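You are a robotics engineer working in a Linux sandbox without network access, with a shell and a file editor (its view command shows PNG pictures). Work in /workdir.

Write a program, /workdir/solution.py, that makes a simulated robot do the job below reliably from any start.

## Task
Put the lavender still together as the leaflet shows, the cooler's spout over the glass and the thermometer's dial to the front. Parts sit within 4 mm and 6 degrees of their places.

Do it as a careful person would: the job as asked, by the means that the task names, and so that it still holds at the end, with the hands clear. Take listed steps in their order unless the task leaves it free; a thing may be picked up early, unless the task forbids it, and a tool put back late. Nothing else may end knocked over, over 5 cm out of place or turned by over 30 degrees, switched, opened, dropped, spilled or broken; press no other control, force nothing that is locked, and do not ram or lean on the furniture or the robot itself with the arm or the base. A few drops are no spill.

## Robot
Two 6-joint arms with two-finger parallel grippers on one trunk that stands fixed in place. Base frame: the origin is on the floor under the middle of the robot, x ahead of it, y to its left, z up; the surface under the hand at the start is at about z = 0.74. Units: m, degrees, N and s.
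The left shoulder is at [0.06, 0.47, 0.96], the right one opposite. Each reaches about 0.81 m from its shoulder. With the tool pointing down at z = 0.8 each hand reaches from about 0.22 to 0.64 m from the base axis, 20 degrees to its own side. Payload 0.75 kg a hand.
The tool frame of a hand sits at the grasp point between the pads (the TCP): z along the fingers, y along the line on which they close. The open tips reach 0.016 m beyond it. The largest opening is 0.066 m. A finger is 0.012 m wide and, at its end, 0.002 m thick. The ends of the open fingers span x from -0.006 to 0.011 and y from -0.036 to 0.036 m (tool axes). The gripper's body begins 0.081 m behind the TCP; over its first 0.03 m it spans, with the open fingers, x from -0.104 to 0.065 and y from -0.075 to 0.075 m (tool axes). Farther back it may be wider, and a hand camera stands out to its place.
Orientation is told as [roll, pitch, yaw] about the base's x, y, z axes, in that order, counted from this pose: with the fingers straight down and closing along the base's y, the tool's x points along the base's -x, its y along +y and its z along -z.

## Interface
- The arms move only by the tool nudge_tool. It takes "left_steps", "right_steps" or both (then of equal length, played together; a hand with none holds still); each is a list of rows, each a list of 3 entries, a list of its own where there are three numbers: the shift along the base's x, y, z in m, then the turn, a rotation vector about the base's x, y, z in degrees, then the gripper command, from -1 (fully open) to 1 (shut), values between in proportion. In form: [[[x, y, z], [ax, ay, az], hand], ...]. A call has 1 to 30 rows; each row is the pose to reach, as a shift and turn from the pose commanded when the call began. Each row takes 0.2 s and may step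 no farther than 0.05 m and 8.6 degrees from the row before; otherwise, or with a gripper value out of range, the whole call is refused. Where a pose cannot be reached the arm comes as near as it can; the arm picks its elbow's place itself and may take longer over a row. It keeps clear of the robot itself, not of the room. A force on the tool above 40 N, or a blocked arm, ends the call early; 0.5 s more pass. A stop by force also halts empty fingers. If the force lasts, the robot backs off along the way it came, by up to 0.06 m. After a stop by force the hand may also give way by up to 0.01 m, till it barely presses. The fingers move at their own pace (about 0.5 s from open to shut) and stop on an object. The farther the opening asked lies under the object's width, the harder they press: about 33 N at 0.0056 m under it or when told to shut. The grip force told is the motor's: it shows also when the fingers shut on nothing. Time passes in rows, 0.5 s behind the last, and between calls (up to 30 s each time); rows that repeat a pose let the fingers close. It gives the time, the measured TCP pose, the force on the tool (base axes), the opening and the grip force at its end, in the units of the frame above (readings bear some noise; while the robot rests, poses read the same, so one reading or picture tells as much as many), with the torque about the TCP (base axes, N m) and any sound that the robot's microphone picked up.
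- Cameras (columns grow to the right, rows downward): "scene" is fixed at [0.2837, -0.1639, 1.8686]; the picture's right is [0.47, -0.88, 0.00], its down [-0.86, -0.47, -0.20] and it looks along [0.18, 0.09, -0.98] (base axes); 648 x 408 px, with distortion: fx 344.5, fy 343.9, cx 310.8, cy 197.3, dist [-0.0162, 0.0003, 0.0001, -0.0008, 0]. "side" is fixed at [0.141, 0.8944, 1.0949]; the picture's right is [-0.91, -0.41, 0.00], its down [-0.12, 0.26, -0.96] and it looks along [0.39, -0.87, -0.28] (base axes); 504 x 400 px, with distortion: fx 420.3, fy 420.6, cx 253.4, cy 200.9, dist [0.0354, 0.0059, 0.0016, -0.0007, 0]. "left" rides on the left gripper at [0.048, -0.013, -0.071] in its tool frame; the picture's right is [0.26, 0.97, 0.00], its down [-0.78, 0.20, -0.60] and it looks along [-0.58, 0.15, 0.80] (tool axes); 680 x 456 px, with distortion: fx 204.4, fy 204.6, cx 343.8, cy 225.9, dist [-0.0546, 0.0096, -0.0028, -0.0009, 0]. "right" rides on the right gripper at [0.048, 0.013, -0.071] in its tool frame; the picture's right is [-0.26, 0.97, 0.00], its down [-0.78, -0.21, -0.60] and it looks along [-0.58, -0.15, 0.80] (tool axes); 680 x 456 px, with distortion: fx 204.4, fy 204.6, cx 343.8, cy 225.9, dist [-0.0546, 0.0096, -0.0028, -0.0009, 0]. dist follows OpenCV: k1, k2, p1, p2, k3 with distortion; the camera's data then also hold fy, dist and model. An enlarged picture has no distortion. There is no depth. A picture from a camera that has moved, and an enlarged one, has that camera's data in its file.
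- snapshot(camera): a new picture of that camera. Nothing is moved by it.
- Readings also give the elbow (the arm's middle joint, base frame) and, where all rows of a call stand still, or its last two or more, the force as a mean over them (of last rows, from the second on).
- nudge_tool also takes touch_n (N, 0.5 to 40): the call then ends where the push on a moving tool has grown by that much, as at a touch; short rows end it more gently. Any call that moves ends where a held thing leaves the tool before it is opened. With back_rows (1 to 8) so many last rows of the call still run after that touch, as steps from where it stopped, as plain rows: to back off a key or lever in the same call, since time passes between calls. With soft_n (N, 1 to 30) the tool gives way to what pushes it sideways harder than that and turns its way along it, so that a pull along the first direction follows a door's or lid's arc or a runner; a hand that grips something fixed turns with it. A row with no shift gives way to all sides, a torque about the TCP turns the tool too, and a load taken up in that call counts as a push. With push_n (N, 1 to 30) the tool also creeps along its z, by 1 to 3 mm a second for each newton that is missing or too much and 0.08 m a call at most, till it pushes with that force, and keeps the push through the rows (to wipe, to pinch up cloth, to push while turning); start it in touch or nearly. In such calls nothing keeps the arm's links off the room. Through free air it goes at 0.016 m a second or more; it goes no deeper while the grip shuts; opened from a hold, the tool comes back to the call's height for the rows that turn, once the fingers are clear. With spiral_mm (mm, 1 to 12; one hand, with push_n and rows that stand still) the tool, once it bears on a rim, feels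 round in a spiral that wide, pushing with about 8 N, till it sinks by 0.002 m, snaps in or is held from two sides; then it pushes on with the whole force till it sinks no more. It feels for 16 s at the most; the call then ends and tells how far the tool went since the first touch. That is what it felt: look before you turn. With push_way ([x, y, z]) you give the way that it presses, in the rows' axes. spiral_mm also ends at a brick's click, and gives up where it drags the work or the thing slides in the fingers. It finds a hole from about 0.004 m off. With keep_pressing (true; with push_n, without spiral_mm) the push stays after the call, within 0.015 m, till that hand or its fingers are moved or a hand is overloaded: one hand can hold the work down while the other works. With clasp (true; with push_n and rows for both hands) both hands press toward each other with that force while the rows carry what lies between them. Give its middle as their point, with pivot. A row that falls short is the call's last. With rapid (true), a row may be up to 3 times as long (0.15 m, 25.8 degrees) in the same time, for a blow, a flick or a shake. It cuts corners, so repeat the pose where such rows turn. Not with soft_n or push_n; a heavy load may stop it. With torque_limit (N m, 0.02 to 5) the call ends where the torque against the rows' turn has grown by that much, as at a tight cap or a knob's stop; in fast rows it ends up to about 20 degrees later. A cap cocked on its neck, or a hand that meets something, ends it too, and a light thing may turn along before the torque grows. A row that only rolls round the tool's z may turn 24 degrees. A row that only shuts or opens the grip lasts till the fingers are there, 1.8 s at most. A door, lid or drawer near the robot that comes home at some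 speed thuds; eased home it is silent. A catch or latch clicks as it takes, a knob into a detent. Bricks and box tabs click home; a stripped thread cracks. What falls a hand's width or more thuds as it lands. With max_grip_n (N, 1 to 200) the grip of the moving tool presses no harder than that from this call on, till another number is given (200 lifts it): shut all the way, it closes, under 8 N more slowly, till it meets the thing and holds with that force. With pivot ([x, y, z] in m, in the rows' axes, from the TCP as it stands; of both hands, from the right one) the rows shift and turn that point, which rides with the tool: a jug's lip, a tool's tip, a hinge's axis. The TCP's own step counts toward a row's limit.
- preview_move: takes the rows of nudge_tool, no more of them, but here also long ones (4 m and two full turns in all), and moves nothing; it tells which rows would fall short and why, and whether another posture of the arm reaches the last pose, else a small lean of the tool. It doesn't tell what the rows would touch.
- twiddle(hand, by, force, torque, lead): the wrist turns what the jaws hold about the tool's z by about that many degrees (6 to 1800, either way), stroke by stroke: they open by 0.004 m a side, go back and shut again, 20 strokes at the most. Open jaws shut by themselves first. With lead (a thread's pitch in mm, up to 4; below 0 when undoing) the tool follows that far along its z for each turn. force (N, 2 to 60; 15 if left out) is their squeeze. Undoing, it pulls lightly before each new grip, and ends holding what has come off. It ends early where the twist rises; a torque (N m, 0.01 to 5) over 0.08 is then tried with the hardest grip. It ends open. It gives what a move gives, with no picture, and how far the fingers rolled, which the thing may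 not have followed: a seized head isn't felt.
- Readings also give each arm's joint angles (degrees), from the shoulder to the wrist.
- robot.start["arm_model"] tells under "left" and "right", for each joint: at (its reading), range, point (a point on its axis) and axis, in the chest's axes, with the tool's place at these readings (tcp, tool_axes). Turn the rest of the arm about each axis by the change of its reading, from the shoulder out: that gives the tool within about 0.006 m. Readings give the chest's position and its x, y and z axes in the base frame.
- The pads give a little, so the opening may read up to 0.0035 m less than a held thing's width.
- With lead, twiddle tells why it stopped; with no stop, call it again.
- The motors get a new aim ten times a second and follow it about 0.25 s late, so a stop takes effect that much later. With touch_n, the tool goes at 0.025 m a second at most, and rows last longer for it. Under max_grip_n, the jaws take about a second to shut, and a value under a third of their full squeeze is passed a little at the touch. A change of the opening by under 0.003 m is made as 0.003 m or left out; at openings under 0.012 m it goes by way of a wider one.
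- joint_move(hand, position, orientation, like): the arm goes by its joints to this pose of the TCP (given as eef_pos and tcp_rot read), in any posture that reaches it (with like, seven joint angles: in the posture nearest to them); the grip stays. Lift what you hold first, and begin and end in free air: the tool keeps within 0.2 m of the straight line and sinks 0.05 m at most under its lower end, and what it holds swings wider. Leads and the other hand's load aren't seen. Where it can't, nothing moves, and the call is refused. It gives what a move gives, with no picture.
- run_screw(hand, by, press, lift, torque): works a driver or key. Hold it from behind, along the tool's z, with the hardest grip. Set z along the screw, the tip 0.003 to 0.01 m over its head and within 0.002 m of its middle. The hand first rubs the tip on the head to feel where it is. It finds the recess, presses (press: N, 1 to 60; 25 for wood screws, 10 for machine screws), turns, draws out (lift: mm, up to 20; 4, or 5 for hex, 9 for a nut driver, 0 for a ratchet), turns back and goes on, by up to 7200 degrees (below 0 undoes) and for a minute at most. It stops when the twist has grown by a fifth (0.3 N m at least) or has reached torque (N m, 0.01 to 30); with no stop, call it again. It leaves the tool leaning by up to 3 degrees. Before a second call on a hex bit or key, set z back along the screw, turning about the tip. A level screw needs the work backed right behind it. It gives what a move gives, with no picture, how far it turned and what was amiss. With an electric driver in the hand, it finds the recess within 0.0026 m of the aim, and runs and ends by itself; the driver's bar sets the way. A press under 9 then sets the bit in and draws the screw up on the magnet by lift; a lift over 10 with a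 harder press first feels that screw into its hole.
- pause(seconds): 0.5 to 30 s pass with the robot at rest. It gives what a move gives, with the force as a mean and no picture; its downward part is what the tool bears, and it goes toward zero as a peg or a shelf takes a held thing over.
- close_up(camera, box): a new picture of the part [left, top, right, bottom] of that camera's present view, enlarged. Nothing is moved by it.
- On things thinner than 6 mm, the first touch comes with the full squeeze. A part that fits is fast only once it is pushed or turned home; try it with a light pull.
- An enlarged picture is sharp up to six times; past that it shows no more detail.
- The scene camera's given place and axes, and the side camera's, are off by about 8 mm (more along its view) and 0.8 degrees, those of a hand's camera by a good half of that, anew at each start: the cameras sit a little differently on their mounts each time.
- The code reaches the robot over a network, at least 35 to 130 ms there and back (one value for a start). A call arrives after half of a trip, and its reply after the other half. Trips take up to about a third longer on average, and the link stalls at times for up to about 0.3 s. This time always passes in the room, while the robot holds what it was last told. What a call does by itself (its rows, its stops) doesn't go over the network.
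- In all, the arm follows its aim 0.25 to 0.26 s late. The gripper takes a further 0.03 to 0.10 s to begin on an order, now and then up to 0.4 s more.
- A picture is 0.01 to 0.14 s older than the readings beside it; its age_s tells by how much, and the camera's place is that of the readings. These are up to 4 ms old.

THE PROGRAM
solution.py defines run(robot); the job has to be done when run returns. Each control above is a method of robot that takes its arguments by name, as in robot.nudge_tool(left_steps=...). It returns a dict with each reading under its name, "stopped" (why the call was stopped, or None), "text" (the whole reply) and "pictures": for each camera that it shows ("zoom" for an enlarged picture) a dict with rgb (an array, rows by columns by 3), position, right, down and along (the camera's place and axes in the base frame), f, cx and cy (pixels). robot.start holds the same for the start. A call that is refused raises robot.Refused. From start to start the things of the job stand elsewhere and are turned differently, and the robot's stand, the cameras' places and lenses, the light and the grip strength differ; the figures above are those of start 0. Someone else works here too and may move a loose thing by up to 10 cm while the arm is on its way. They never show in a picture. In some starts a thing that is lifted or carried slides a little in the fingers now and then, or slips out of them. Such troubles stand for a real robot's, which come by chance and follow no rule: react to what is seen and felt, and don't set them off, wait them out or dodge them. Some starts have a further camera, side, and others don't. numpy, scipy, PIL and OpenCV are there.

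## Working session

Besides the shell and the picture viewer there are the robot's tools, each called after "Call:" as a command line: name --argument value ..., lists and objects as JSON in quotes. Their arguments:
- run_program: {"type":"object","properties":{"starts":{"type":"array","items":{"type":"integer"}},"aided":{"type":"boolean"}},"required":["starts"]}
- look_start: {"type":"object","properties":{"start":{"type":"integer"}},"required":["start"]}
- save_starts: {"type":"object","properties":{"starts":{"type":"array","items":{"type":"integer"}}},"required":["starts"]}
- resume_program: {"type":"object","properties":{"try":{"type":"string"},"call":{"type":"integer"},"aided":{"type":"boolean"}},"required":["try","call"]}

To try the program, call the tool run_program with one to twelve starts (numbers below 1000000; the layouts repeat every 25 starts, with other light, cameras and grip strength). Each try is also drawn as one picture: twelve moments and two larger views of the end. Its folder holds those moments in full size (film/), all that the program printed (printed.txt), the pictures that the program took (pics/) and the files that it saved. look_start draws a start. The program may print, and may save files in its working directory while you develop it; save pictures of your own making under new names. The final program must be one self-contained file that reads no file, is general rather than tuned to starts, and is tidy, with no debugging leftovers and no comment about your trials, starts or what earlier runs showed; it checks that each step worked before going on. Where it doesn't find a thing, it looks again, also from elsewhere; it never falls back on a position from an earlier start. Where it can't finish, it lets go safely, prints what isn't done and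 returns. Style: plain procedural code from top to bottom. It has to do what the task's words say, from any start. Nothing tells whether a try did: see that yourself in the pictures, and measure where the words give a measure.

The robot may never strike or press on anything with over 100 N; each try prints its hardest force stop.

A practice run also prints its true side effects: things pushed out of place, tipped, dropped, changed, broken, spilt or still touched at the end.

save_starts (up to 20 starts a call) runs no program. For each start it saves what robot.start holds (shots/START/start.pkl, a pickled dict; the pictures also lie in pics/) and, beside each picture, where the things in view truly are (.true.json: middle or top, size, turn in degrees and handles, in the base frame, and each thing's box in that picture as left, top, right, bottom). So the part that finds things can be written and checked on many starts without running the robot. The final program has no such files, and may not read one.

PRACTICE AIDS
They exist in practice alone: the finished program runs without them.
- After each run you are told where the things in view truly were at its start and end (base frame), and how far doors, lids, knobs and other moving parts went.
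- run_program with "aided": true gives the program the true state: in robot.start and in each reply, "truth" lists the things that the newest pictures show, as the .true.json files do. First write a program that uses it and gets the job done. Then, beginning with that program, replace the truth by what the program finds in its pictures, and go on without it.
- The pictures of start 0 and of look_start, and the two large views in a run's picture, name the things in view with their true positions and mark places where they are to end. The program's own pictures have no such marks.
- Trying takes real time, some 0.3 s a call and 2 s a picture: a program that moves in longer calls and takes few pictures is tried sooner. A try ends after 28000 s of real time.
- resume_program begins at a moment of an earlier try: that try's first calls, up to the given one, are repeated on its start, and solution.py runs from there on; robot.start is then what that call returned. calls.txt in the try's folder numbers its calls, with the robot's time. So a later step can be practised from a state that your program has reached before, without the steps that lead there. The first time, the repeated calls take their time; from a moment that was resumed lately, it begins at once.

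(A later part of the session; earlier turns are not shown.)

```bash
cd /workdir; cat src/20_mesh.py src/30_match.py
```

```text
def rings_of(piece):
    """The cross sections (in mm) whose skin is this piece of a shape."""
    kind, points = piece[0], np.array(piece[2], float)
    if kind == "box":
        (x0, y0, z0), (x1, y1, z1) = points
        corners = np.array([(x0, y0), (x1, y0), (x1, y1), (x0, y1)])
        middle = np.tile(corners.mean(0), (4, 1))
        rings = np.array([np.c_[xy, np.full(4, z)] for xy, z in
                          ((middle, z0), (corners, z0), (corners, z1), (middle, z1))])
        return rings @ about("z", piece[3] * DEG).T if len(piece) > 3 else rings
    if kind == "skin":
        return points
    if kind == "tube":
        steps = unit(np.diff(points, axis=0))
        ways = unit(np.r_[steps[:1], steps[1:] + steps[:-1], steps[-1:]])
        angles = np.arange(12)[:, None] * np.pi / 6
        side, rings = np.array([0.6, 0.64, 0.48]), []
        for point, way in zip(points, ways):
            side = unit(side - way * (side @ way))
            rings.append(point + piece[3] * (np.cos(angles) * side + np.sin(angles) * np.cross(way, side)))
        return np.array([np.tile(points[0], (12, 1))] + rings + [np.tile(points[-1], (12, 1))])
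    count = 32 if points[:, 0].max() > 13 else 20
    angles = np.arange(count) * 2 * np.pi / count
    rings = np.stack([points[:, :1] * np.cos(angles), points[:, :1] * np.sin(angles),
                      np.repeat(points[:, 1:], count, 1)], -1)
    if kind == "disc":
        rings = rings @ about("y", np.pi / 2).T
    return rings + (piece[3] if len(piece) > 3 else 0)


def build_mesh(pieces):
    points, faces, paints, edges = [], [], [], []
    point_count = face_count = 0
    for piece in pieces:
        rings = rings_of(piece) * MM
        k, n = rings.shape[:2]
        v = point_count + np.arange(k * n).reshape(k, n)
        w = np.roll(v, -1, 1)
        f = face_count + np.arange((k - 1) * n).reshape(k - 1, n)
        points.append(rings.reshape(-1, 3))
        faces.append(np.stack([v[:-1], w[:-1], w[1:], v[1:]], -1).reshape(-1, 4))
        paints.append(np.full(f.size, PAINTS.index(piece[1])))
        edges.append(np.stack([v[:-1], v[1:], np.roll(f, 1, 1), f], -1).reshape(-1, 4))
        edges.append(np.stack([v[1:-1], w[1:-1], f[:-1], f[1:]], -1).reshape(-1, 4))
        if np.allclose(rings[0], rings[-1]):
            edges.append(np.stack([v[0], w[0], f[-1], f[0]], -1))
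        point_count += v.size
        face_count += f.size
    points, faces = np.concatenate(points), np.concatenate(faces)
    quads = points[faces]
    normals = np.cross(quads[:, 2] - quads[:, 0], quads[:, 3] - quads[:, 1])
    centres, edges = quads.mean(1), np.concatenate(edges)
    convex = ((centres[edges[:, 3]] - points[edges[:, :2]].mean(1)) * normals[edges[:, 2]]).sum(1) < 0
    return {"points": points, "faces": faces, "paints": np.concatenate(paints), "edges": edges[convex],
            "normals": unit(normals), "centres": centres, "areas": np.linalg.norm(normals, axis=1) / 2}


def surface_points(mesh, spacing=0.004):
    """Points spread evenly over a mesh."""
    random = np.random.default_rng(0)
    count = int(8 * mesh["areas"].sum() / spacing ** 2)
    quads = mesh["points"][mesh["faces"][random.choice(len(mesh["areas"]), count, p=mesh["areas"] / mesh["areas"].sum())]]
    u, v = random.random((2, count, 1))
    points = (quads[:, 0] * (1 - u) + quads[:, 1] * u) * (1 - v) + (quads[:, 3] * (1 - u) + quads[:, 2] * u) * v
    points = np.r_[mesh["points"], points]
    return points[np.unique(np.floor(points / spacing), axis=0, return_index=True)[1]]


# ---------------------------------------------------------------- pictures

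def camera_pose(picture):
    axes = np.array([picture["right"], picture["down"], picture["along"]], float).T
    return frame(picture["position"], turn(turn_of(axes)))


def project(picture, points):
    """Pixels of points given in the camera's axes."""
    depth = np.maximum(points[..., 2], 0.004)
    x, y = points[..., 0] / depth, points[..., 1] / depth
    if picture.get("dist") is not None:
        k1, k2, p1, p2, k3 = picture["dist"]
        r2 = np.minimum(x * x + y * y, 9)
        scale = 1 + r2 * (k1 + r2 * (k2 + r2 * k3))
        x, y = (x * scale + 2 * p1 * x * y + p2 * (r2 + 2 * x * x),
                y * scale + 2 * p2 * x * y + p1 * (r2 + 2 * y * y))
    return np.stack([x * picture["f"] + picture["cx"], y * picture.get("fy", picture["f"]) + picture["cy"]], -1)


def inside(picture, pixels, margin=0):
    height, width = picture["rgb"].shape[:2]
    return ((pixels > margin) & (pixels < np.array([width, height]) - 1 - margin)).all(-1)


def cast(bodies, rays):
    """Depth, paint and body of the first face that each ray (z = 1) meets; bodies are in camera axes."""
    depth, paint, owner = np.full(len(rays), np.inf), np.full(len(rays), -1), np.full(len(rays), -1)
    for number, (mesh, points, normals, front) in enumerate(bodies):
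        quads = points[mesh["faces"][front]]
        ahead = quads[..., 2] > 0.002
        flat = quads[..., :2] / np.maximum(quads[..., 2:], 1e-6)
        low, high = flat.min(1), flat.max(1)
        low[~ahead.any(1)] = np.inf
        near = np.flatnonzero(((rays[:, :2] >= low.min(0, initial=np.inf))
                               & (rays[:, :2] <= high.max(0, initial=-np.inf))).all(1))
        x, y = rays[near, :1], rays[near, 1:2]
        ray, face = np.nonzero((x >= low[:, 0]) & (x <= high[:, 0]) & (y >= low[:, 1]) & (y <= high[:, 1]))
        ray = near[ray]
        sides = np.cross(quads, np.roll(quads, -1, 1))
        hit = (np.einsum("ijk,ik->ij", sides[face], rays[ray]) <= 1e-14).all(1)
        ray, face = ray[hit], face[hit]
        normal = normals[front][face]
        reach = (normal * quads[face, 0]).sum(1) / np.minimum((normal * rays[ray]).sum(1), -1e-9)
        order = np.argsort(-reach)
        order = order[(reach[order] < depth[ray[order]]) & (reach[order] > 0.002)]
        depth[ray[order]], owner[ray[order]] = reach[order], number
        paint[ray[order]] = mesh["paints"][front][face[order]]
    return depth, paint, owner


def seen_from(camera, mesh, pose):
    local = inverse(camera) @ pose
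    normals = mesh["normals"] @ local[:3, :3].T
    front = (normals * apply(local, mesh["centres"])).sum(1) < -1e-9
    return mesh, apply(local, mesh["points"]), normals, front


def outline(picture, camera, scene, wanted, spacing, margin=4):
    """Points along the visible outlines of the wanted things; scene maps names to (mesh, pose)."""
    names = list(scene)
    bodies = [seen_from(camera, *scene[name]) for name in names]
    found = []
    for name in wanted:
        mesh, points, _, front = bodies[names.index(name)]
        edges = mesh["edges"][front[mesh["edges"][:, 2]] != front[mesh["edges"][:, 3]]]
        a, b = points[edges[:, 0]], points[edges[:, 1]]
        length = np.linalg.norm(project(picture, a) - project(picture, b), axis=1)
        length = np.cumsum(np.minimum(length, 2500) * (np.maximum(a[:, 2], b[:, 2]) > 0.01))
        if not len(length):
            continue
        marks = np.arange(spacing / 2, length[-1], spacing)
        index = np.searchsorted(length, marks)
        part = ((length[index] - marks) / np.diff(length, prepend=0)[index])[:, None]
        edges, a, b = edges[index], a[index], b[index]
        point = a + part * (b - a)
        face = np.where(front[edges[:, 2]], edges[:, 2], edges[:, 3])
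        outward = unit(np.cross(b - a, point))
        outward *= np.sign((outward * (point - points[mesh["faces"][face]].mean(1))).sum(1))[:, None]
        keep = (point[:, 2] > 0.012) & inside(picture, project(picture, point), margin)
        found.append([array[keep] for array in (point, unit(b - a), outward, mesh["paints"][face],
                                                np.full(len(point), names.index(name)))])
    if not found:
        return None
    point, along, outward, paint, body = (np.concatenate(column) for column in zip(*found))
    pixel = project(picture, point)
    tangent = unit(project(picture, point + 1e-5 * along) - pixel)
    normal = np.c_[tangent[:, 1], -tangent[:, 0]]
    scale = ((project(picture, point + 1e-5 * outward) - pixel) * normal).sum(1) / 1e-5
    normal, scale = normal * np.sign(scale)[:, None], np.maximum(np.abs(scale), 1.0)
    beside = point + outward * (0.5 / scale)[:, None]
    depth, behind, _ = cast(bodies, beside / beside[:, 2:])
    keep = depth > point[:, 2] - 0.001 - 2 / scale
    lines = {"point": apply(camera, point), "push": (outward * scale[:, None]) @ camera[:3, :3].T, "pixel": pixel,
             "normal": normal, "scale": scale, "paint": paint, "behind": behind, "name": np.array(names)[body]}
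    return {key: value[keep] for key, value in lines.items()} if keep.any() else None


# ---------------------------------------------------------------- matching outlines to a picture

# Clusters of each paint's colours: share, then mean and spread of log(R/G), log(G/B) and log(G).
COLOURS = {
    "copper": [(0.32, 0.53, 0.75, 4.54, 0.06, 0.17, 0.26), (0.3, 0.6, 1.08, 4.27, 0.07, 0.21, 0.24),
               (0.13, 0.89, 1.21, 3.8, 0.16, 0.25, 0.3), (0.17, 0.38, 0.35, 4.93, 0.1, 0.14, 0.3),
               (0.08, 1.17, 0.75, 3.19, 0.2, 0.25, 0.3)],
    "brass": [(0.38, 0.23, 1.13, 4.74, 0.05, 0.25, 0.28), (0.34, 0.26, 1.54, 4.51, 0.05, 0.21, 0.25),
              (0.24, 0.17, 0.6, 5.1, 0.06, 0.2, 0.28), (0.04, 0.48, 1.28, 3.81, 0.11, 0.27, 0.35)],
    "wood": [(0.52, 0.41, 0.69, 4.27, 0.04, 0.14, 0.25), (0.38, 0.44, 0.96, 4.0, 0.04, 0.16, 0.28),
             (0.1, 0.33, 0.37, 4.49, 0.06, 0.12, 0.26)],
    "oak": [(0.58, 0.25, 0.5, 4.9, 0.04, 0.1, 0.25), (0.42, 0.3, 0.82, 4.47, 0.04, 0.19, 0.27)],
    "black": [(0.69, 0.08, 0.15, 3.04, 0.13, 0.18, 0.38), (0.31, 0.02, 0.01, 3.7, 0.08, 0.09, 0.5)],
    "steel": [(1, 0, 0, 4.9, 0.035, 0.04, 0.3)],
    "lavender": [(0.58, 0.18, -0.52, 4.23, 0.06, 0.15, 0.3), (0.42, 0.28, -0.76, 3.74, 0.08, 0.12, 0.3)],
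    "glass": [(0.75, -0.15, -0.04, 4.82, 0.07, 0.05, 0.3), (0.25, -0.32, -0.1, 4.81, 0.08, 0.05, 0.3)],
    "blue": [(1, -0.4, -0.4, 4.6, 0.2, 0.2, 0.4)],
    "white": [(1, 0.01, 0.01, 5.3, 0.04, 0.04, 0.25)],
    "marble": [(1, 0, 0, 5.2, 0.035, 0.04, 0.32)],
    "other": [(0.8, 0, 0.1, 4.6, 0.5, 0.5, 0.8), (0.2, -0.86, 0.29, 4.54, 0.32, 0.09, 0.3)],
}


def colour_features(rgb):
    logs = np.log(rgb + 10.0)
    return np.stack([logs[..., 0] - logs[..., 1], logs[..., 1] - logs[..., 2], logs[..., 1]], -1)


def colour_table(cast_of_light):
    """How likely each of 64^3 colours is for each paint; the last row is for an unknown background."""
    levels = np.arange(2, 256, 4, dtype=np.float32)
    rgb = np.stack(np.meshgrid(levels, levels, levels, indexing="ij"), -1).reshape(-1, 3)
    clipped = np.clip((rgb.min(1, keepdims=True) - 225) / 25, 0, 1)
    features = colour_features(rgb) - np.r_[cast_of_light, 0] * (1 - clipped)
    table = np.full((len(PAINTS) + 1, len(rgb)), 1e-4, np.float32)
    for row, paint in zip(table, PAINTS):
        for share, *numbers in COLOURS[paint]:
            mean, spread = np.reshape(numbers, (2, 3))
            row += share / spread.prod() * (1 + (((features - mean) / spread) ** 2).sum(1) / 12) ** -7.5
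    table[-1] = sum(share * table[PAINTS.index(paint)] for paint, share in
                    (("marble", 0.5), ("other", 0.4), ("black", 0.1)))
    return table


def colour_cast(picture):
    """The tint of the grey and white surfaces in a picture."""
    rgb = cv2.blur(picture["rgb"], (5, 5))[::3, ::3].reshape(-1, 3)
    features = colour_features(rgb[(rgb.max(1) < 245) & (rgb.min(1) > 90)])[:, :2]
    tint = np.zeros(2)
    for width in (0.25, 0.15, 0.08, 0.05):
        near = features[np.linalg.norm(features - tint, axis=1) < width]
        tint = np.median(near, 0) if len(near) > 50 else tint
    return tint


def colour_index(rgb):
    rgb = np.clip(rgb, 0, 255).astype(np.int32) >> 2
    return rgb[..., 0] << 12 | rgb[..., 1] << 6 | rgb[..., 2]


def prepare(picture, table):
    smooth = cv2.GaussianBlur(picture["rgb"].astype(np.float32), (0, 0), 0.7)
    return dict(picture, smooth=smooth, table=table, maps={})


def paint_map(picture, paint, blur):
    """For each pixel, the chance that it shows this paint rather than another or the background."""
    if (paint, blur) not in picture["maps"]:
        colours = picture["table"][:, colour_index(picture["smooth"])]
        rivals = colours[-1] + 0.25 * (colours[:PAINTS.index("white")].sum(0) - colours[paint]).clip(0)
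        picture["maps"][paint, blur] = cv2.GaussianBlur(colours[paint] / (colours[paint] + rivals), (0, 0), blur)
    return picture["maps"][paint, blur]


def contrast(picture, lines, places, blur):
    """How much more of its paint an outline has inside than outside at each trial (places: points x trials x 2)."""
    places, scores = places.astype(np.float32), 0
    for paint in np.unique(lines["paint"]):
        rows = lines["paint"] == paint
        step = ((1 + blur) * lines["normal"][rows, None]).astype(np.float32)
        within, beyond = (cv2.remap(paint_map(picture, paint, blur), places[rows] + side * step, None,
                                    cv2.INTER_LINEAR, borderMode=cv2.BORDER_REPLICATE) for side in (-1, 1))
        scores += (within - beyond).sum(0)
    return scores / len(places)


def telling_points(lines, count):
    """An even sample of the outline points that have another paint behind them."""
    pick = np.flatnonzero(lines["paint"] != lines["behind"])
    return pick[np.unique(np.linspace(0, len(pick) - 1, count).astype(int))] if len(pick) else pick


def edge_choices(picture, lines, reach):
    """The three likeliest edges across each outline point: their offsets in pixels and their weights."""
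    steps = np.arange(-reach - 3, reach + 4, dtype=float)
    tangent = lines["normal"][:, None, ::-1] * (1, -1)
    places = lines["pixel"][:, None] + steps[:, None] * lines["normal"][:, None]
    colours = sum(cv2.remap(picture["smooth"], (places + shift * tangent).astype(np.float32), None,
                            cv2.INTER_LINEAR, borderMode=cv2.BORDER_REPLICATE) for shift in (-1.5, 0, 1.5)) / 3
    change = colours[:, 2:] - colours[:, :-2]
    grey = change.mean(-1, keepdims=True)
    strength = np.sqrt(grey[..., 0] ** 2 + 2.5 * ((change - grey) ** 2).sum(-1))
    index = colour_index(colours)
    table = picture["table"]
    own = table[lines["paint"][:, None], index]
    other = table[lines["behind"][:, None], index]
    stray = 0.1 * table[PAINTS.index("black")][index] * (lines["behind"] >= 0)[:, None]
    total = own + other + stray + 0.01
    own, other = 0.03 + own / total, 0.03 + (other + stray) / total
    fit = np.maximum(own[:, 1:-5], own[:, :-6]) * np.maximum(other[:, 5:-1], other[:, 6:])
    before, middle, after = strength[:, 1:-3], strength[:, 2:-2], strength[:, 3:-1]
    peak = (middle >= before) & (middle > after) & inside(picture, places[:, 3:-3], 2)
    weight = peak * fit * middle ** 2 / (middle ** 2 + 18.0 ** 2)
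    offset = steps[3:-3] + 0.5 * (before - after) / np.minimum(before + after - 2 * middle, -1e-6)
    best = np.argsort(-weight * np.exp(-0.5 * (steps[3:-3] / reach) ** 2), axis=1)[:, :3]
    return np.take_along_axis(offset, best, 1).clip(-reach, reach), np.take_along_axis(weight, best, 1)


def assign(offsets, weights, expected, width):
    """For each point, the edge offset that it most likely belongs to, and how far that is to be trusted."""
    chance = weights * np.exp(-0.5 * ((offsets - expected[:, None]) / width[:, None]) ** 2)
    total = chance.sum(1)
    return (chance * offsets).sum(1) / np.maximum(total, 1e-30), total / (total + 0.12)


def wrenches(lines):
    """How many pixels each point moves outward per unit of a shift and of a turn about the base origin."""
    return np.c_[lines["push"], np.cross(lines["point"], lines["push"])]


def rough_match(picture, lines, twists):
    """Searches for the change (in standard deviations; twists: points x 6 x n) that best fits the colours."""
    pick, count = telling_points(lines, 250), twists.shape[2]
    if len(pick) < 8:
        return np.zeros(count)
    camera, random = lines["camera"], np.random.default_rng(0)
    lines = {key: lines[key][pick] for key in ("point", "normal", "paint", "pixel")}
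    shifts = twists[pick, :3] + np.cross(twists[pick, 3:], lines["point"][:, :, None], axis=1)
    local = apply(inverse(camera), lines["point"])[:, None] + 1e-3 * shifts.transpose(0, 2, 1) @ camera[:3, :3]
    flow = (project(picture, local) - lines["pixel"][:, None]) / 1e-3
    size = np.sqrt((flow ** 2).sum((1, 2)).mean())
    elite, root = np.zeros((1, count)), np.eye(count) * 1.3
    for stage, tries in enumerate((2500, 800, 600, 500, 400)):
        blur = float(np.clip(np.round(size * 0.25 / 1.7 ** stage), 1, 6))
        trials = elite[random.integers(len(elite), size=tries)] + random.standard_normal((tries, count)) @ root
        trials[:len(elite)] = elite
        scores = contrast(picture, lines, lines["pixel"][:, None] + trials @ flow, blur)
        elite = trials[np.argsort(0.0025 * (trials ** 2).sum(1) - scores)[:25]]
        values, axes = np.linalg.eigh(np.cov(elite.T).reshape(count, count) * 0.5 + root.T @ root * 0.03)
        root = (axes * np.sqrt(values)).T
    return elite[0]
```

```bash
cd /workdir; cat src/50_belief.py src/75_look.py
```

```text
# ---------------------------------------------------------------- what is believed about the room

MESHES = {name: build_mesh(pieces) for name, pieces in SHAPES.items()}
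FINGER_MESHES = {side: build_mesh(finger_shape(side)) for side in (-1, 1)}
CLOUDS = {name: surface_points(mesh) for name, mesh in MESHES.items()}
ROUND = ("burner", "glass", "pedestal", "column", "sieve", "dome")
MOUNTS = {"left": frame((0.048, -0.013, -0.0705), turn(np.array([-31.17, -24.0, 72.44]) * DEG)),
          "right": frame((0.048, 0.013, -0.0705), turn(np.array([-25.71, -33.37, 100.8]) * DEG))}
LINKS = ("base", "joints", "flange", "tool", "camera")
BLOCKS = [f"{hand} {link}" for hand in HANDS for link in LINKS] + ["scene camera", "side camera"] + list(SHAPES)
SLOT = {block: slice(6 * k, 6 * k + 6) for k, block in enumerate(BLOCKS)}
UNKNOWNS = 6 * len(BLOCKS)


def spread(shift, angle):
    """Six standard deviations from millimetres and degrees."""
    return np.r_[np.broadcast_to(shift, 3) * MM, np.broadcast_to(angle, 3) * DEG]


SHAKE = spread(0.5, 0.09)


def first_belief(pictures):
    """Each frame's pose in its parent's, and one covariance of all their errors."""
    belief = {"value": {}, "parent": {}, "cov": np.zeros((UNKNOWNS, UNKNOWNS)), "joints": {}, "width": {}}
    for hand in HANDS:
        parent = None
        for link, value, deviation in zip(LINKS, (
                frame(SHOULDER[hand]), np.zeros(6), frame((-0.0006, 0, -0.0018)), frame(), MOUNTS[hand]), (
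                spread((4, 4, 2), (0.25, 0.3, 0.7)), np.array([0.05, 0.6, 0.6, 2.3, 2.3, 0.05]) * DEG,
                spread((0.8, 0.8, 1.1), (0.25, 0.25, 2.6)), SHAKE, spread((3, 3, 6), 0.45))):
            belief = with_frame(belief, f"{hand} {link}", value, deviation, parent)
            parent = f"{hand} {link}"
    for camera in {"scene", "side"} & set(pictures):
        belief = with_frame(belief, camera + " camera", camera_pose(pictures[camera]), spread((8, 8, 16), 0.8))
    return belief


def with_frame(belief, block, value, deviation, parent=None):
    """The belief with all that it held about this frame replaced."""
    cov = belief["cov"].copy()
    cov[SLOT[block]] = cov[:, SLOT[block]] = 0
    cov[SLOT[block], SLOT[block]] = np.diag(deviation ** 2)
    return dict(belief, cov=cov, value={**belief["value"], block: value}, parent={**belief["parent"], block: parent})


def without(belief, *names):
    return dict(belief, value={block: value for block, value in belief["value"].items() if block not in names})


def middle_of(name, pose):
    return apply(pose, (CLOUDS[name].min(0) + CLOUDS[name].max(0)) / 2)


def things_in(belief):
    return [name for name in SHAPES if name in belief["value"]]


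def traced(belief, block):
    """A frame's pose in the base frame, and its twist about the base origin per unit of each unknown."""
    if block is None:
        return np.eye(4), np.zeros((6, UNKNOWNS))
    pose, twists = traced(belief, belief["parent"][block])
    hand, _, link = block.partition(" ")
    if link == "joints":
        base = pose @ frame(-SHOULDER[hand])
        tool, axes, points = linkage(hand, belief["joints"][hand] + belief["value"][block])
        axes = axes @ base[:3, :3].T
        twists[:, SLOT[block]] = np.c_[np.cross(apply(base, points), axes), axes].T
        return base @ tool, twists
    pose = pose @ belief["value"][block]
    twists[:, SLOT[block]] = twist_about(pose)
    return pose, twists


def pose_of(belief, block):
    return traced(belief, block)[0]


def tool_at(belief, hand, joints):
    """The tool's true poses at these joint readings."""
    base, offsets, flange, shake = (belief["value"][f"{hand} {link}"] for link in LINKS[:4])
    return base @ frame(-SHOULDER[hand]) @ linkage(hand, joints + offsets)[0] @ flange @ shake


def joints_to_reach(belief, hand, poses):
    """The joint readings at which the tool truly has these poses."""
    base, offsets, flange, shake = (belief["value"][f"{hand} {link}"] for link in LINKS[:4])
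    return joints_for(hand, frame(SHOULDER[hand]) @ inverse(base) @ poses @ inverse(flange @ shake)) - offsets


def corrected(belief, change):
    return dict(belief, value={
        block: value + change[SLOT[block]] if value.ndim == 1 else moved(value, change[SLOT[block]])
        for block, value in belief["value"].items()})


def loosened(belief, block, deviation, pivot=None):
    """The belief after a frame may have shifted and turned by this much, in the axes of the pivot's pose."""
    lever = np.eye(6) if pivot is None else twist_about(inverse(pose_of(belief, block)) @ pivot)
    noise = lever * deviation
    if block in ROUND:
        noise[5] = 0
    cov = belief["cov"].copy()
    cov[SLOT[block], SLOT[block]] += noise @ noise.T
    return dict(belief, cov=cov)


def fastened(belief, name, parent):
    """The belief that this thing from now on moves with that frame."""
    (pose, twists), (carrier, carrier_twists) = traced(belief, name), traced(belief, parent)
    mixing = np.eye(UNKNOWNS)
    mixing[SLOT[name]] = twist_about(inverse(pose)) @ (twists - carrier_twists)
    return dict(belief, cov=mixing @ belief["cov"] @ mixing.T, parent={**belief["parent"], name: parent},
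                value={**belief["value"], name: inverse(carrier) @ pose})


def after_move(belief, hand, joints, width):
    """The belief with an arm's new readings; the play in its joints is forgotten as it moves."""
    way = np.abs(joints - belief["joints"].get(hand, joints)).max()
    belief = dict(belief, joints={**belief["joints"], hand: joints}, width={**belief["width"], hand: width})
    if way < 0.05 * DEG:
        return belief
    block, kept = hand + " tool", 0.95 * np.exp(-way / (15 * DEG))
    shake, cov = belief["value"][block], belief["cov"].copy()
    cov[SLOT[block]] *= kept
    cov[:, SLOT[block]] *= kept
    cov[SLOT[block], SLOT[block]] += np.diag(SHAKE ** 2 * (1 - kept ** 2))
    shake = frame(kept * shake[:3, 3], turn(kept * turn_of(shake[:3, :3])))
    return dict(belief, cov=cov, value={**belief["value"], block: shake})


# ---------------------------------------------------------------- learning from a picture

def hidden_by_arms(belief, camera_name, origin, points):
    balls = []
    for hand in HANDS:
        if hand != camera_name:
            body = hand_balls(hand, 0)[2 * len(FINGER_BALLS):]
            balls += [arm_balls(hand, belief["joints"][hand]),
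                      np.c_[apply(pose_of(belief, hand + " tool"), body[:, :3]), body[:, 3]]]
    balls = np.concatenate(balls)
    centres, rays = balls[:, :3] - origin, points - origin
    along = np.clip(unit(rays) @ centres.T, 0, np.linalg.norm(rays, axis=1)[:, None])
    return ((centres ** 2).sum(1) - 2 * along * (unit(rays) @ centres.T) + along ** 2 < balls[:, 3] ** 2).any(1)


def expected_lines(belief, picture, names, spacing=5.0):
    """The outline points expected in a picture, each with its twist against the camera per unknown."""
    camera, camera_twists = traced(belief, picture["camera"] + " camera")
    scene, twists = {}, {}
    for name in things_in(belief):
        pose, twists[name] = traced(belief, name)
        scene[name] = MESHES[name], pose
    for hand in HANDS:
        tool, tool_twists = traced(belief, hand + " tool")
        for side, mesh in FINGER_MESHES.items():
            finger = f"{hand} finger {side}"
            scene[finger] = mesh, tool @ frame((0, side * (belief["width"][hand] / 2 - 0.0003), 0))
            twists[finger] = tool_twists
    lines = outline(picture, camera, scene, names, spacing)
    if lines is None:
        return None
    keep = ~hidden_by_arms(belief, picture["camera"], camera[:3, 3], lines["point"])
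    lines = {key: value[keep] for key, value in lines.items()}
    lines["body"] = np.array([names.index(name) for name in lines["name"]], int)
    return dict(lines, camera=camera, twists=np.array([twists[name] - camera_twists for name in names])) \
        if keep.sum() > 5 else None


def root_of(cov):
    values, axes = np.linalg.eigh(cov)
    return axes[:, values > 1e-14] * np.sqrt(values[values > 1e-14])


def slopes_of(lines, root):
    """How many pixels each outline point moves outward per standard deviation of each unknown."""
    slopes, forces = np.zeros((len(lines["body"]), root.shape[1])), wrenches(lines)
    for body, twists in enumerate(lines["twists"]):
        slopes[lines["body"] == body] = forces[lines["body"] == body] @ (twists @ root)
    return slopes


def fitted(belief, picture, names):
    """The belief after the named outlines are laid on the picture's edges; also each one's size and fit."""
    lines = expected_lines(belief, picture, names)
    if lines is None:
        return belief, {}
    root = root_of(belief["cov"])
    state = np.zeros(root.shape[1])
    slopes = slopes_of(lines, root)
    doubt = np.median(np.linalg.norm(slopes, axis=1))
    if doubt > 2.5:
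        main = np.linalg.eigh(slopes.T @ slopes)[1][:, ::-1][:, :6]
        twists = (lines["twists"] @ (root @ main))[lines["body"]]
        state = main @ rough_match(picture, lines, twists)
    for slack in (1, 0.5, 0.2, 0) if doubt > 2.5 else (1, 0.4, 0):
        if state.any():
            lines = expected_lines(corrected(belief, root @ state), picture, names)
            if lines is None:
                return belief, {}
            slopes = slopes_of(lines, root)
        blur = np.hypot(0.8, 0.35 * MM * lines["scale"])
        width = np.hypot(blur, slack * np.clip(1.5 * np.linalg.norm(slopes, axis=1), 1, 4.5))
        offsets, weights = edge_choices(picture, lines, int(np.clip(2.2 * width.max(), 4, 12)))
        counts = np.bincount(lines["body"], minlength=len(names))
        share = np.minimum(1, 50 / counts[lines["body"]])
        step = np.zeros(len(state))
        for _ in range(3):
            aims, trust = assign(offsets, weights, slopes @ step, width)
            weighted = slopes.T * (trust * share / width ** 2)
            information = np.eye(len(state)) + weighted @ slopes
            step = np.linalg.solve(information, weighted @ aims - state)
        state = state + step
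    belief = dict(corrected(belief, root @ state), cov=root @ np.linalg.solve(information, root.T))
    telling = [(lines["body"] == body) & (lines["paint"] != lines["behind"]) for body in range(len(names))]
    return belief, {name: (rows.sum(), trust[rows].mean()) for name, rows in zip(names, telling) if rows.any()}


# ---------------------------------------------------------------- finding things

WORK_AREA = np.array([(0.2, -0.68), (0.88, 0.68)])
BOARD_HEIGHT = 0.016
ALIKE_TURNS = {"pot": 2, "stove": 6}


def best_places(belief, picture, name, attitudes, area):
    """Poses in an area at which this thing, resting in one of these attitudes, best fits the picture's colours."""
    camera, mesh = pose_of(belief, picture["camera"] + " camera"), MESHES[name]
    cell = np.clip(0.15 * (camera[2, 3] - TABLE), 0.08, 0.16)
    steps = np.arange(-cell / 2, cell / 2, 0.006)
    shifts = np.stack(np.meshgrid(steps, steps, 0), -1).reshape(-1, 3)
    main_paint = np.bincount(mesh["paints"], mesh["areas"] * (mesh["paints"] != PAINTS.index("steel"))).argmax()
    found = []
    for x in np.arange(area[0, 0] + cell / 2, area[1, 0], cell):
        for y in np.arange(area[0, 1] + cell / 2, area[1, 1], cell):
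            local = apply(inverse(camera), shifts * 1.5 + (x, y, TABLE + 0.03))
            pixels = project(picture, local)[local[:, 2] > 0.05]
            columns, rows = pixels[inside(picture, pixels)].astype(int).T
            if paint_map(picture, main_paint, 2.0)[rows, columns].max(initial=0) < 0.3:
                continue
            for attitude in attitudes:
                pose = frame((x, y, TABLE)) @ attitude
                lines = outline(picture, camera, {name: (mesh, pose)}, [name], 3.0, -150)
                if lines is None or len(telling_points(lines, 80)) < 8:
                    continue
                lines = {key: value[telling_points(lines, 80)] for key, value in lines.items()}
                places = project(picture, apply(inverse(camera), lines["point"])[:, None] + shifts @ camera[:3, :3])
                blur = float(np.clip(np.round(0.003 * np.median(lines["scale"])), 1, 6))
                scores = contrast(picture, lines, places, blur)
                for _ in range(2):
                    best = scores.argmax()
                    found.append((scores[best], frame(shifts[best]) @ pose))
                    scores[np.linalg.norm(shifts - shifts[best], axis=1) < 0.03] = -1
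    return [(score, pose) for score, pose in sorted(found, key=lambda entry: -entry[0]) if score > 0.08]


def on_ground(belief, picture, name, pose):
    """The pose of a thing that was taken to be on the table, raised along the line of sight if it is over the board."""
    if "board" not in belief["value"] or name == "rest":
        return pose
    ray = pose_of(belief, picture["camera"] + " camera")[:3, 3] - pose[:3, 3]
    corner = CLOUDS["board"].max(0)
    raised = frame(ray / ray[2] * BOARD_HEIGHT) @ pose
    return raised if (np.abs(middle_of(name, inverse(pose_of(belief, "board")) @ raised)) < corner)[:2].all() else pose


def overlaps(belief, name, pose):
    """Whether a thing at this pose would stand in another."""
    points = apply(pose, CLOUDS[name])
    for other in things_in(belief):
        local = apply(inverse(pose_of(belief, other)), points)
        low, high = CLOUDS[other].min(0), CLOUDS[other].max(0)
        if other != name and ((local > low) & (local < high - (0, 0, 0.007))).all(1).mean() > 0.3:
            return True
    return False


def with_sighting(belief, picture, name, pose):
    """The belief with a thing added where this camera sees it, so as wrongly placed as the camera is."""
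    belief = with_frame(belief, name, pose, np.zeros(6))
    level = pose[2, 2] > 0.999 and pose[2, 3] < TABLE + 0.001
    slack = spread((5, 5, 0.1), (0.05, 0.05, 4)) if level else spread((5, 5, 2), (4, 4, 8))
    belief = loosened(belief, name, slack, frame(middle_of(name, pose)))
    camera, twists = traced(belief, picture["camera"] + " camera")
    ray, drift = pose[:3, 3] - camera[:3, 3], twists[:3] + np.cross(twists[3:].T, pose[:3, 3]).T
    mixing = np.eye(UNKNOWNS)
    mixing[SLOT[name]] += np.r_[pose[:3, :3].T @ (drift - np.outer(ray / ray[2], drift[2])),
                                np.outer(pose[2, :3], twists[5]) * (name not in ROUND)]
    return dict(belief, cov=mixing @ belief["cov"] @ mixing.T)


def best_turned(belief, picture, name):
    """The belief with a nearly round thing turned about its axis to where its small features fit best."""
    best, best_belief = -np.inf, belief
    for angle in np.arange(0, 360 / ALIKE_TURNS.get(name, 1), 6) * DEG:
        trial = with_turn(belief, name, angle)
        lines = expected_lines(trial, picture, [name], 2.5)
        if lines is None:
            continue
        width = np.hypot(1, 1.2 * MM * lines["scale"])
        trust = assign(*edge_choices(picture, lines, 6), np.zeros(len(width)), width)[1]
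        if (trust - 0.3).sum() > best:
            best, best_belief = (trust - 0.3).sum(), trial
    return best_belief


def with_turn(belief, name, angle):
    turned = frame(axes=about("z", angle))
    mixing = np.eye(UNKNOWNS)
    mixing[SLOT[name], SLOT[name]] = twist_about(inverse(turned))
    return dict(belief, cov=mixing @ belief["cov"] @ mixing.T,
                value={**belief["value"], name: belief["value"][name] @ turned})


# ---------------------------------------------------------------- looking

GOOD_FIT, POOR_FIT, UNLIKELY = 0.45, 0.3, 0.05
ON_REST = {"pipe": frame(), "dial": frame((0, 0.046, 0))}
SEARCH_ORDER = ["board", "rest", "pot", "bucket", "dome", "stove", "pedestal", "coil", "column", "burner", "sieve",
                "glass"]
VIEWS = [(0.4, 0.12, 1.05, -25, 5), (0.4, 0.32, 1.0, 10, 15), (0.52, 0.25, 1.0, -70, 25), (0.45, 0.1, 0.97, -10, 20)]


def picture_of(job, camera, around=None):
    """A new picture; an enlarged one of the given points, where they are in view."""
    picture = None
    if around is not None:
        lens = job["lenses"][camera]
        local = apply(inverse(pose_of(job["belief"], camera + " camera")), around)
        pixels, size = project(lens, local), np.array(lens["rgb"].shape[1::-1])
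        half = max(*(np.ptp(pixels, axis=0) / size / 2 * 1.15), 1 / 12) * size
        low = np.clip((pixels.min(0) + pixels.max(0)) / 2 - half, 0, np.maximum(size - 2 * half, 0))
        if half[0] < 0.45 * size[0] and local[:, 2].min() > 0.02:
            box = np.r_[low, low + 2 * half].astype(int).tolist()
            picture = job["robot"].close_up(camera=camera, box=box)["pictures"]["zoom"]
    picture = picture or job["robot"].snapshot(camera=camera)["pictures"][camera]
    if camera not in job["colours"]:
        job["colours"][camera] = colour_table(colour_cast(job["lenses"][camera]))
    return prepare(dict(picture, camera=camera), job["colours"][camera])


def surroundings(belief, names, margin):
    points = cloud_of(belief, names)[::10]
    return np.r_[points - (margin, 0, 0), points + (margin, 0, 0), points - (0, margin, 0), points + (0, margin, 0)]


def overview(job, area=WORK_AREA):
    return picture_of(job, "scene", np.array(list(product(*area.T, [TABLE]))))


def fit_of(fits, names):
    """How well the named things fit a picture, taken together."""
    counts, qualities = np.array([fits.get(name, (0, 0)) for name in names]).T
    return counts @ qualities / (counts.sum() + 2)


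def resting_attitudes(name):
    """The poses in which a part can lie on the table when it has fallen over, with its middle over the origin."""
    mesh = MESHES[name]
    centre = mesh["areas"] @ mesh["centres"] / mesh["areas"].sum()
    hull = ConvexHull(mesh["points"] - centre)
    normals, heights = hull.equations[:, :3], -hull.equations[:, 3]
    rocked = unit(normals[:, None] + np.array(list(product((-0.25, 0, 0.25), repeat=3))))
    balanced = (heights[:, None] * normals @ normals.T - heights).max(1) < 0.0005
    stable = np.flatnonzero(balanced & ((rocked @ hull.points[hull.vertices].T).max(-1).min(1) > heights - 0.0006))
    told_by = slice(0, 3) if name in ("pipe", "dial") else slice(2, 3)
    downs, attitudes = [-UP] * (name not in ("pipe", "dial")), []
    for k in stable[np.argsort(heights[stable])]:
        down = normals[k]
        if all(np.abs(down - other)[told_by].max() > 0.25 for other in downs):
            axes = Rotation.align_vectors([-UP], [down])[0].as_matrix()
            downs.append(down)
            attitudes.append(frame(heights[k] * UP - axes @ centre, axes))
    return attitudes


def attitudes_of(name, fallen):
    """The poses about the origin in which to look for a thing."""
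    yaws = frame(axes=about("z", np.arange(0, 360, 10 if name in ("board", "rest", "pipe") else 20) * DEG))
    if name in ("board", "rest"):
        return list(yaws @ frame(-middle_of(name, np.eye(4)) * (1, 1, 0)))
    attitudes = [] if name in ("pipe", "dial") else [frame()]
    for attitude in resting_attitudes(name) if fallen else []:
        attitudes += [attitude] if attitude[2, 2] < -0.99 else list(yaws @ attitude)
    return attitudes


def with_riders(belief, names):
    """The belief with the named parts at their places on the pipe rest."""
    for name in names:
        belief = with_frame(belief, name, ON_REST[name], spread((0.6, 0.6, 0.2), (0.4, 0.4, 4 if name == "dial" else 0.3)), "rest")
    return belief


def sockets_of(job, name):
    """The poses off the table in which a part that was let go may have come to rest."""
    sockets = [seat_of(job, name).pose] if name in STEPS and STEPS[name][0] in job["done"] + ["board"] else []
    if name in ON_REST and "rest" in job["belief"]["value"]:
        sockets.append(pose_of(job["belief"], "rest") @ ON_REST[name])
    return sockets


def find(job, name, picture, area):
    """Searches a picture for a thing and checks the likeliest places closely; tells whether it was found."""
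    names, fallen = [name] + job["on rest"] * (name == "rest"), name in job["touched"]
    belief, poses = without(job["belief"], *names), sockets_of(job, name) if fallen else []
    for _, pose in best_places(belief, picture, name, attitudes_of(name, fallen), area):
        pose = on_ground(belief, picture, name, pose)
        alike = [other for other in poses if (other[2, 2] > 0.99) == (pose[2, 2] > 0.99)]
        if len(alike) < (4 if pose[2, 2] > 0.99 else 8) and not overlaps(belief, name, pose) \
                and all(np.abs(pose - other).max() > 0.025 for other in alike):
            poses.append(pose)
    if name in ("board", "rest"):
        poses += [pose @ frame(2 * middle_of(name, np.eye(4)) * (1, 1, 0), about("z", np.pi)) for pose in poses]
    guesses, best = [], GOOD_FIT
    for pose in poses:
        trial, fits = fitted(with_riders(with_sighting(belief, picture, name, pose), names[1:]), picture, names)
        guesses.append((fit_of(fits, names) - UNLIKELY * (pose[2, 2] < 0.99), trial))
    for _, trial in sorted(guesses, key=lambda guess: -guess[0])[:2 + 2 * fallen]:
        close = picture_of(job, picture["camera"], surroundings(trial, [name], 0.03))
        trial, fits = fitted(loosened(trial, name, spread((1.5, 1.5, 0), 0)), close, names)
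        upright = pose_of(trial, name)[2, 2] > 0.9
        if name in ("pot", "bucket", "stove", "coil") or name == "dial" and upright:
            trial = loosened(best_turned(trial, close, name), name, spread(0, (0, 0, 4)))
            trial, fits = fitted(trial, close, names)
        if fit_of(fits, names) - UNLIKELY * (not upright) > best:
            job["belief"], best = trial, fit_of(fits, names) - UNLIKELY * (not upright)
    return best > GOOD_FIT


def sought(belief, picture, name, wider):
    """Lays a thing on a picture, both close to where it is believed to be and as far off as the wider belief allows."""
    names = with_load(belief, name)
    near, far = fitted(belief, picture, names), fitted(wider, picture, names)
    return far if fit_of(far[1], names) > max(fit_of(near[1], names) + 0.04, POOR_FIT) else near


def look(job, camera, name=None, slack=None, around=None):
    """Learns from a new picture, in which the named thing may be off by about slack; tells how each thing fits."""
    picture, belief = picture_of(job, camera, around), job["belief"]
    others = [other for other in things_in(belief) if other not in with_load(belief, name)]
    trial, fits = fitted(belief, picture, others)
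    sound = [other for other in fits if fits[other][1] > POOR_FIT]
    belief = trial if len(sound) == len(fits) else fitted(belief, picture, sound)[0]
    if name:
        held = name in job["held"].values()
        pivot = pose_of(belief, belief["parent"][name]) @ frame(PAD) if held else \
            frame(middle_of(name, pose_of(belief, name)))
        trial, fit = sought(loosened(belief, name, slack / 6, pivot), picture, name, loosened(belief, name, slack, pivot))
        belief = trial if fit_of(fit, with_load(belief, name)) > POOR_FIT else belief
        fits.update(fit)
    job["belief"] = belief
    return picture, fits


def go_to_view(job, hand, view):
    x, y, z, azimuth, tilt = view
    side = 1 if hand == "left" else -1
    travel(job, hand, joints_for(hand, frame((x, side * y, z), aimed(side * azimuth * DEG, tilt * DEG))))


def get_to_know(job, hand):
    """Looks at the table from a few sides, to learn how this arm and its camera differ from their readings."""
    for view, opening in zip(VIEWS, (0.066, 0.02, 0.04, 0.066)):
        job["opening"][hand] = opening
        go_to_view(job, hand, view)
        picture = picture_of(job, hand)
        job["belief"] = fitted(job["belief"], picture, [f"{hand} finger {side}" for side in FINGER_MESHES])[0]
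        job["belief"] = fitted(job["belief"], picture, things_in(job["belief"]))[0]
    park(job, hand)


def missing(job):
    return [name for name in SEARCH_ORDER + ["pipe", "dial"]
            if name not in job["belief"]["value"] and name not in job["on rest"]]


def area_around(point, radius):
    return np.clip([point[:2] - radius, point[:2] + radius], *WORK_AREA)


def search(job, picture, area):
    for name in missing(job):
        find(job, name, picture, area)
    clouds = [cloud_of(job["belief"], [name]) for name in things_in(job["belief"])]
    job["leaflet"] = max([job["leaflet"]] + [cloud[:, 0].max() + 0.02 for cloud in clouds if cloud[:, 1].mean() > 0.1])


def search_from_above(job):
    """Searches the whole table, and then one enlarged part of it after another."""
    for area in [WORK_AREA] + [area_around(np.array(point), 0.19) for point in product((0.39, 0.69), (-0.45, -0.15, 0.15, 0.45))]:
        if missing(job):
            search(job, overview(job, area), area)


def go_to_see(job, point):
    """Brings the camera that gets there best near to a point; tells which one that is."""
    axes = aimed(np.arange(-90, 91, 30) * DEG, 10 * DEG)
    backs = np.array([0.17, 0.24, 0.31])[:, None]
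    tools = frame(point - backs[..., None] * (axes @ (-0.4, 0, 0.92)), axes)
    costs = np.array([station_cost(job, hand, room_without(job, None), tools, FULL_OPENING, 0, 0) + 15 * backs
                      for hand in HANDS])
    side, *choice = np.unravel_index(costs.argmin(), costs.shape)
    travel(job, HANDS[side], joints_to_reach(job["belief"], HANDS[side], tools[tuple(choice)]))
    return HANDS[side]


def read_coil(job):
    """Tries the coil at every turn against the views of both parked hands, for its windings look much alike."""
    for hand in HANDS:
        park(job, hand)
    pictures = [look(job, camera, around=surroundings(job["belief"], ["coil"], 0.03))[0] for camera in HANDS]
    trials = []
    for angle in np.arange(0, 360, 20) * DEG:
        trial, quality = loosened(with_turn(job["belief"], "coil", angle), "coil", spread((1, 1, 0), (0, 0, 10))), 0
        for picture in pictures:
            trial, fits = fitted(trial, picture, ["coil"])
            quality += fit_of(fits, ["coil"])
        trials.append((quality, trial))
    quality, trial = max(trials, key=lambda entry: entry[0])
    if quality > GOOD_FIT:
        job["belief"] = loosened(trial, "coil", spread(0, (0, 0, 5)))


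def search_with_hands(job):
    """Looks for what the scene camera does not show from one place after another."""
    for hand in HANDS:
        for x, y, _, azimuth, tilt in VIEWS:
            if missing(job):
                go_to_view(job, hand, (x - 0.07, y, 1.14, azimuth, tilt + 10))
                search(job, look(job, hand)[0], area_around(pose_of(job["belief"], hand + " tool")[:3, 3], 0.3))
        park(job, hand)
    if missing(job):
        raise Mishap("could not find the " + " and the ".join(missing(job)))


def take_stock(job):
    """Checks from above that the loose things are where they were, and looks for those that are not."""
    picture = overview(job)
    for name in things_in(job["belief"]):
        if name != "board" and name not in job["done"] + job["on rest"]:
            names = with_load(job["belief"], name)
            fits = fitted(loosened(job["belief"], name, spread((1.5, 1.5, 0), 0)), picture, names)[1]
            if fit_of(fits, names) < POOR_FIT + 0.05 and sum(count for count, _ in fits.values()) > 15:
                forget(job, name)
    lost = missing(job)
    if not lost:
        return
    for hand in HANDS:
        park(job, hand)
    search_from_above(job)
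    for name in lost:
        if name in job["touched"] and name not in missing(job):
            place = middle_of(name, pose_of(job["belief"], name))
            hand = go_to_see(job, place)
            find(job, name, look(job, hand)[0], area_around(place, 0.04))
            park(job, hand)
    search_with_hands(job)
```

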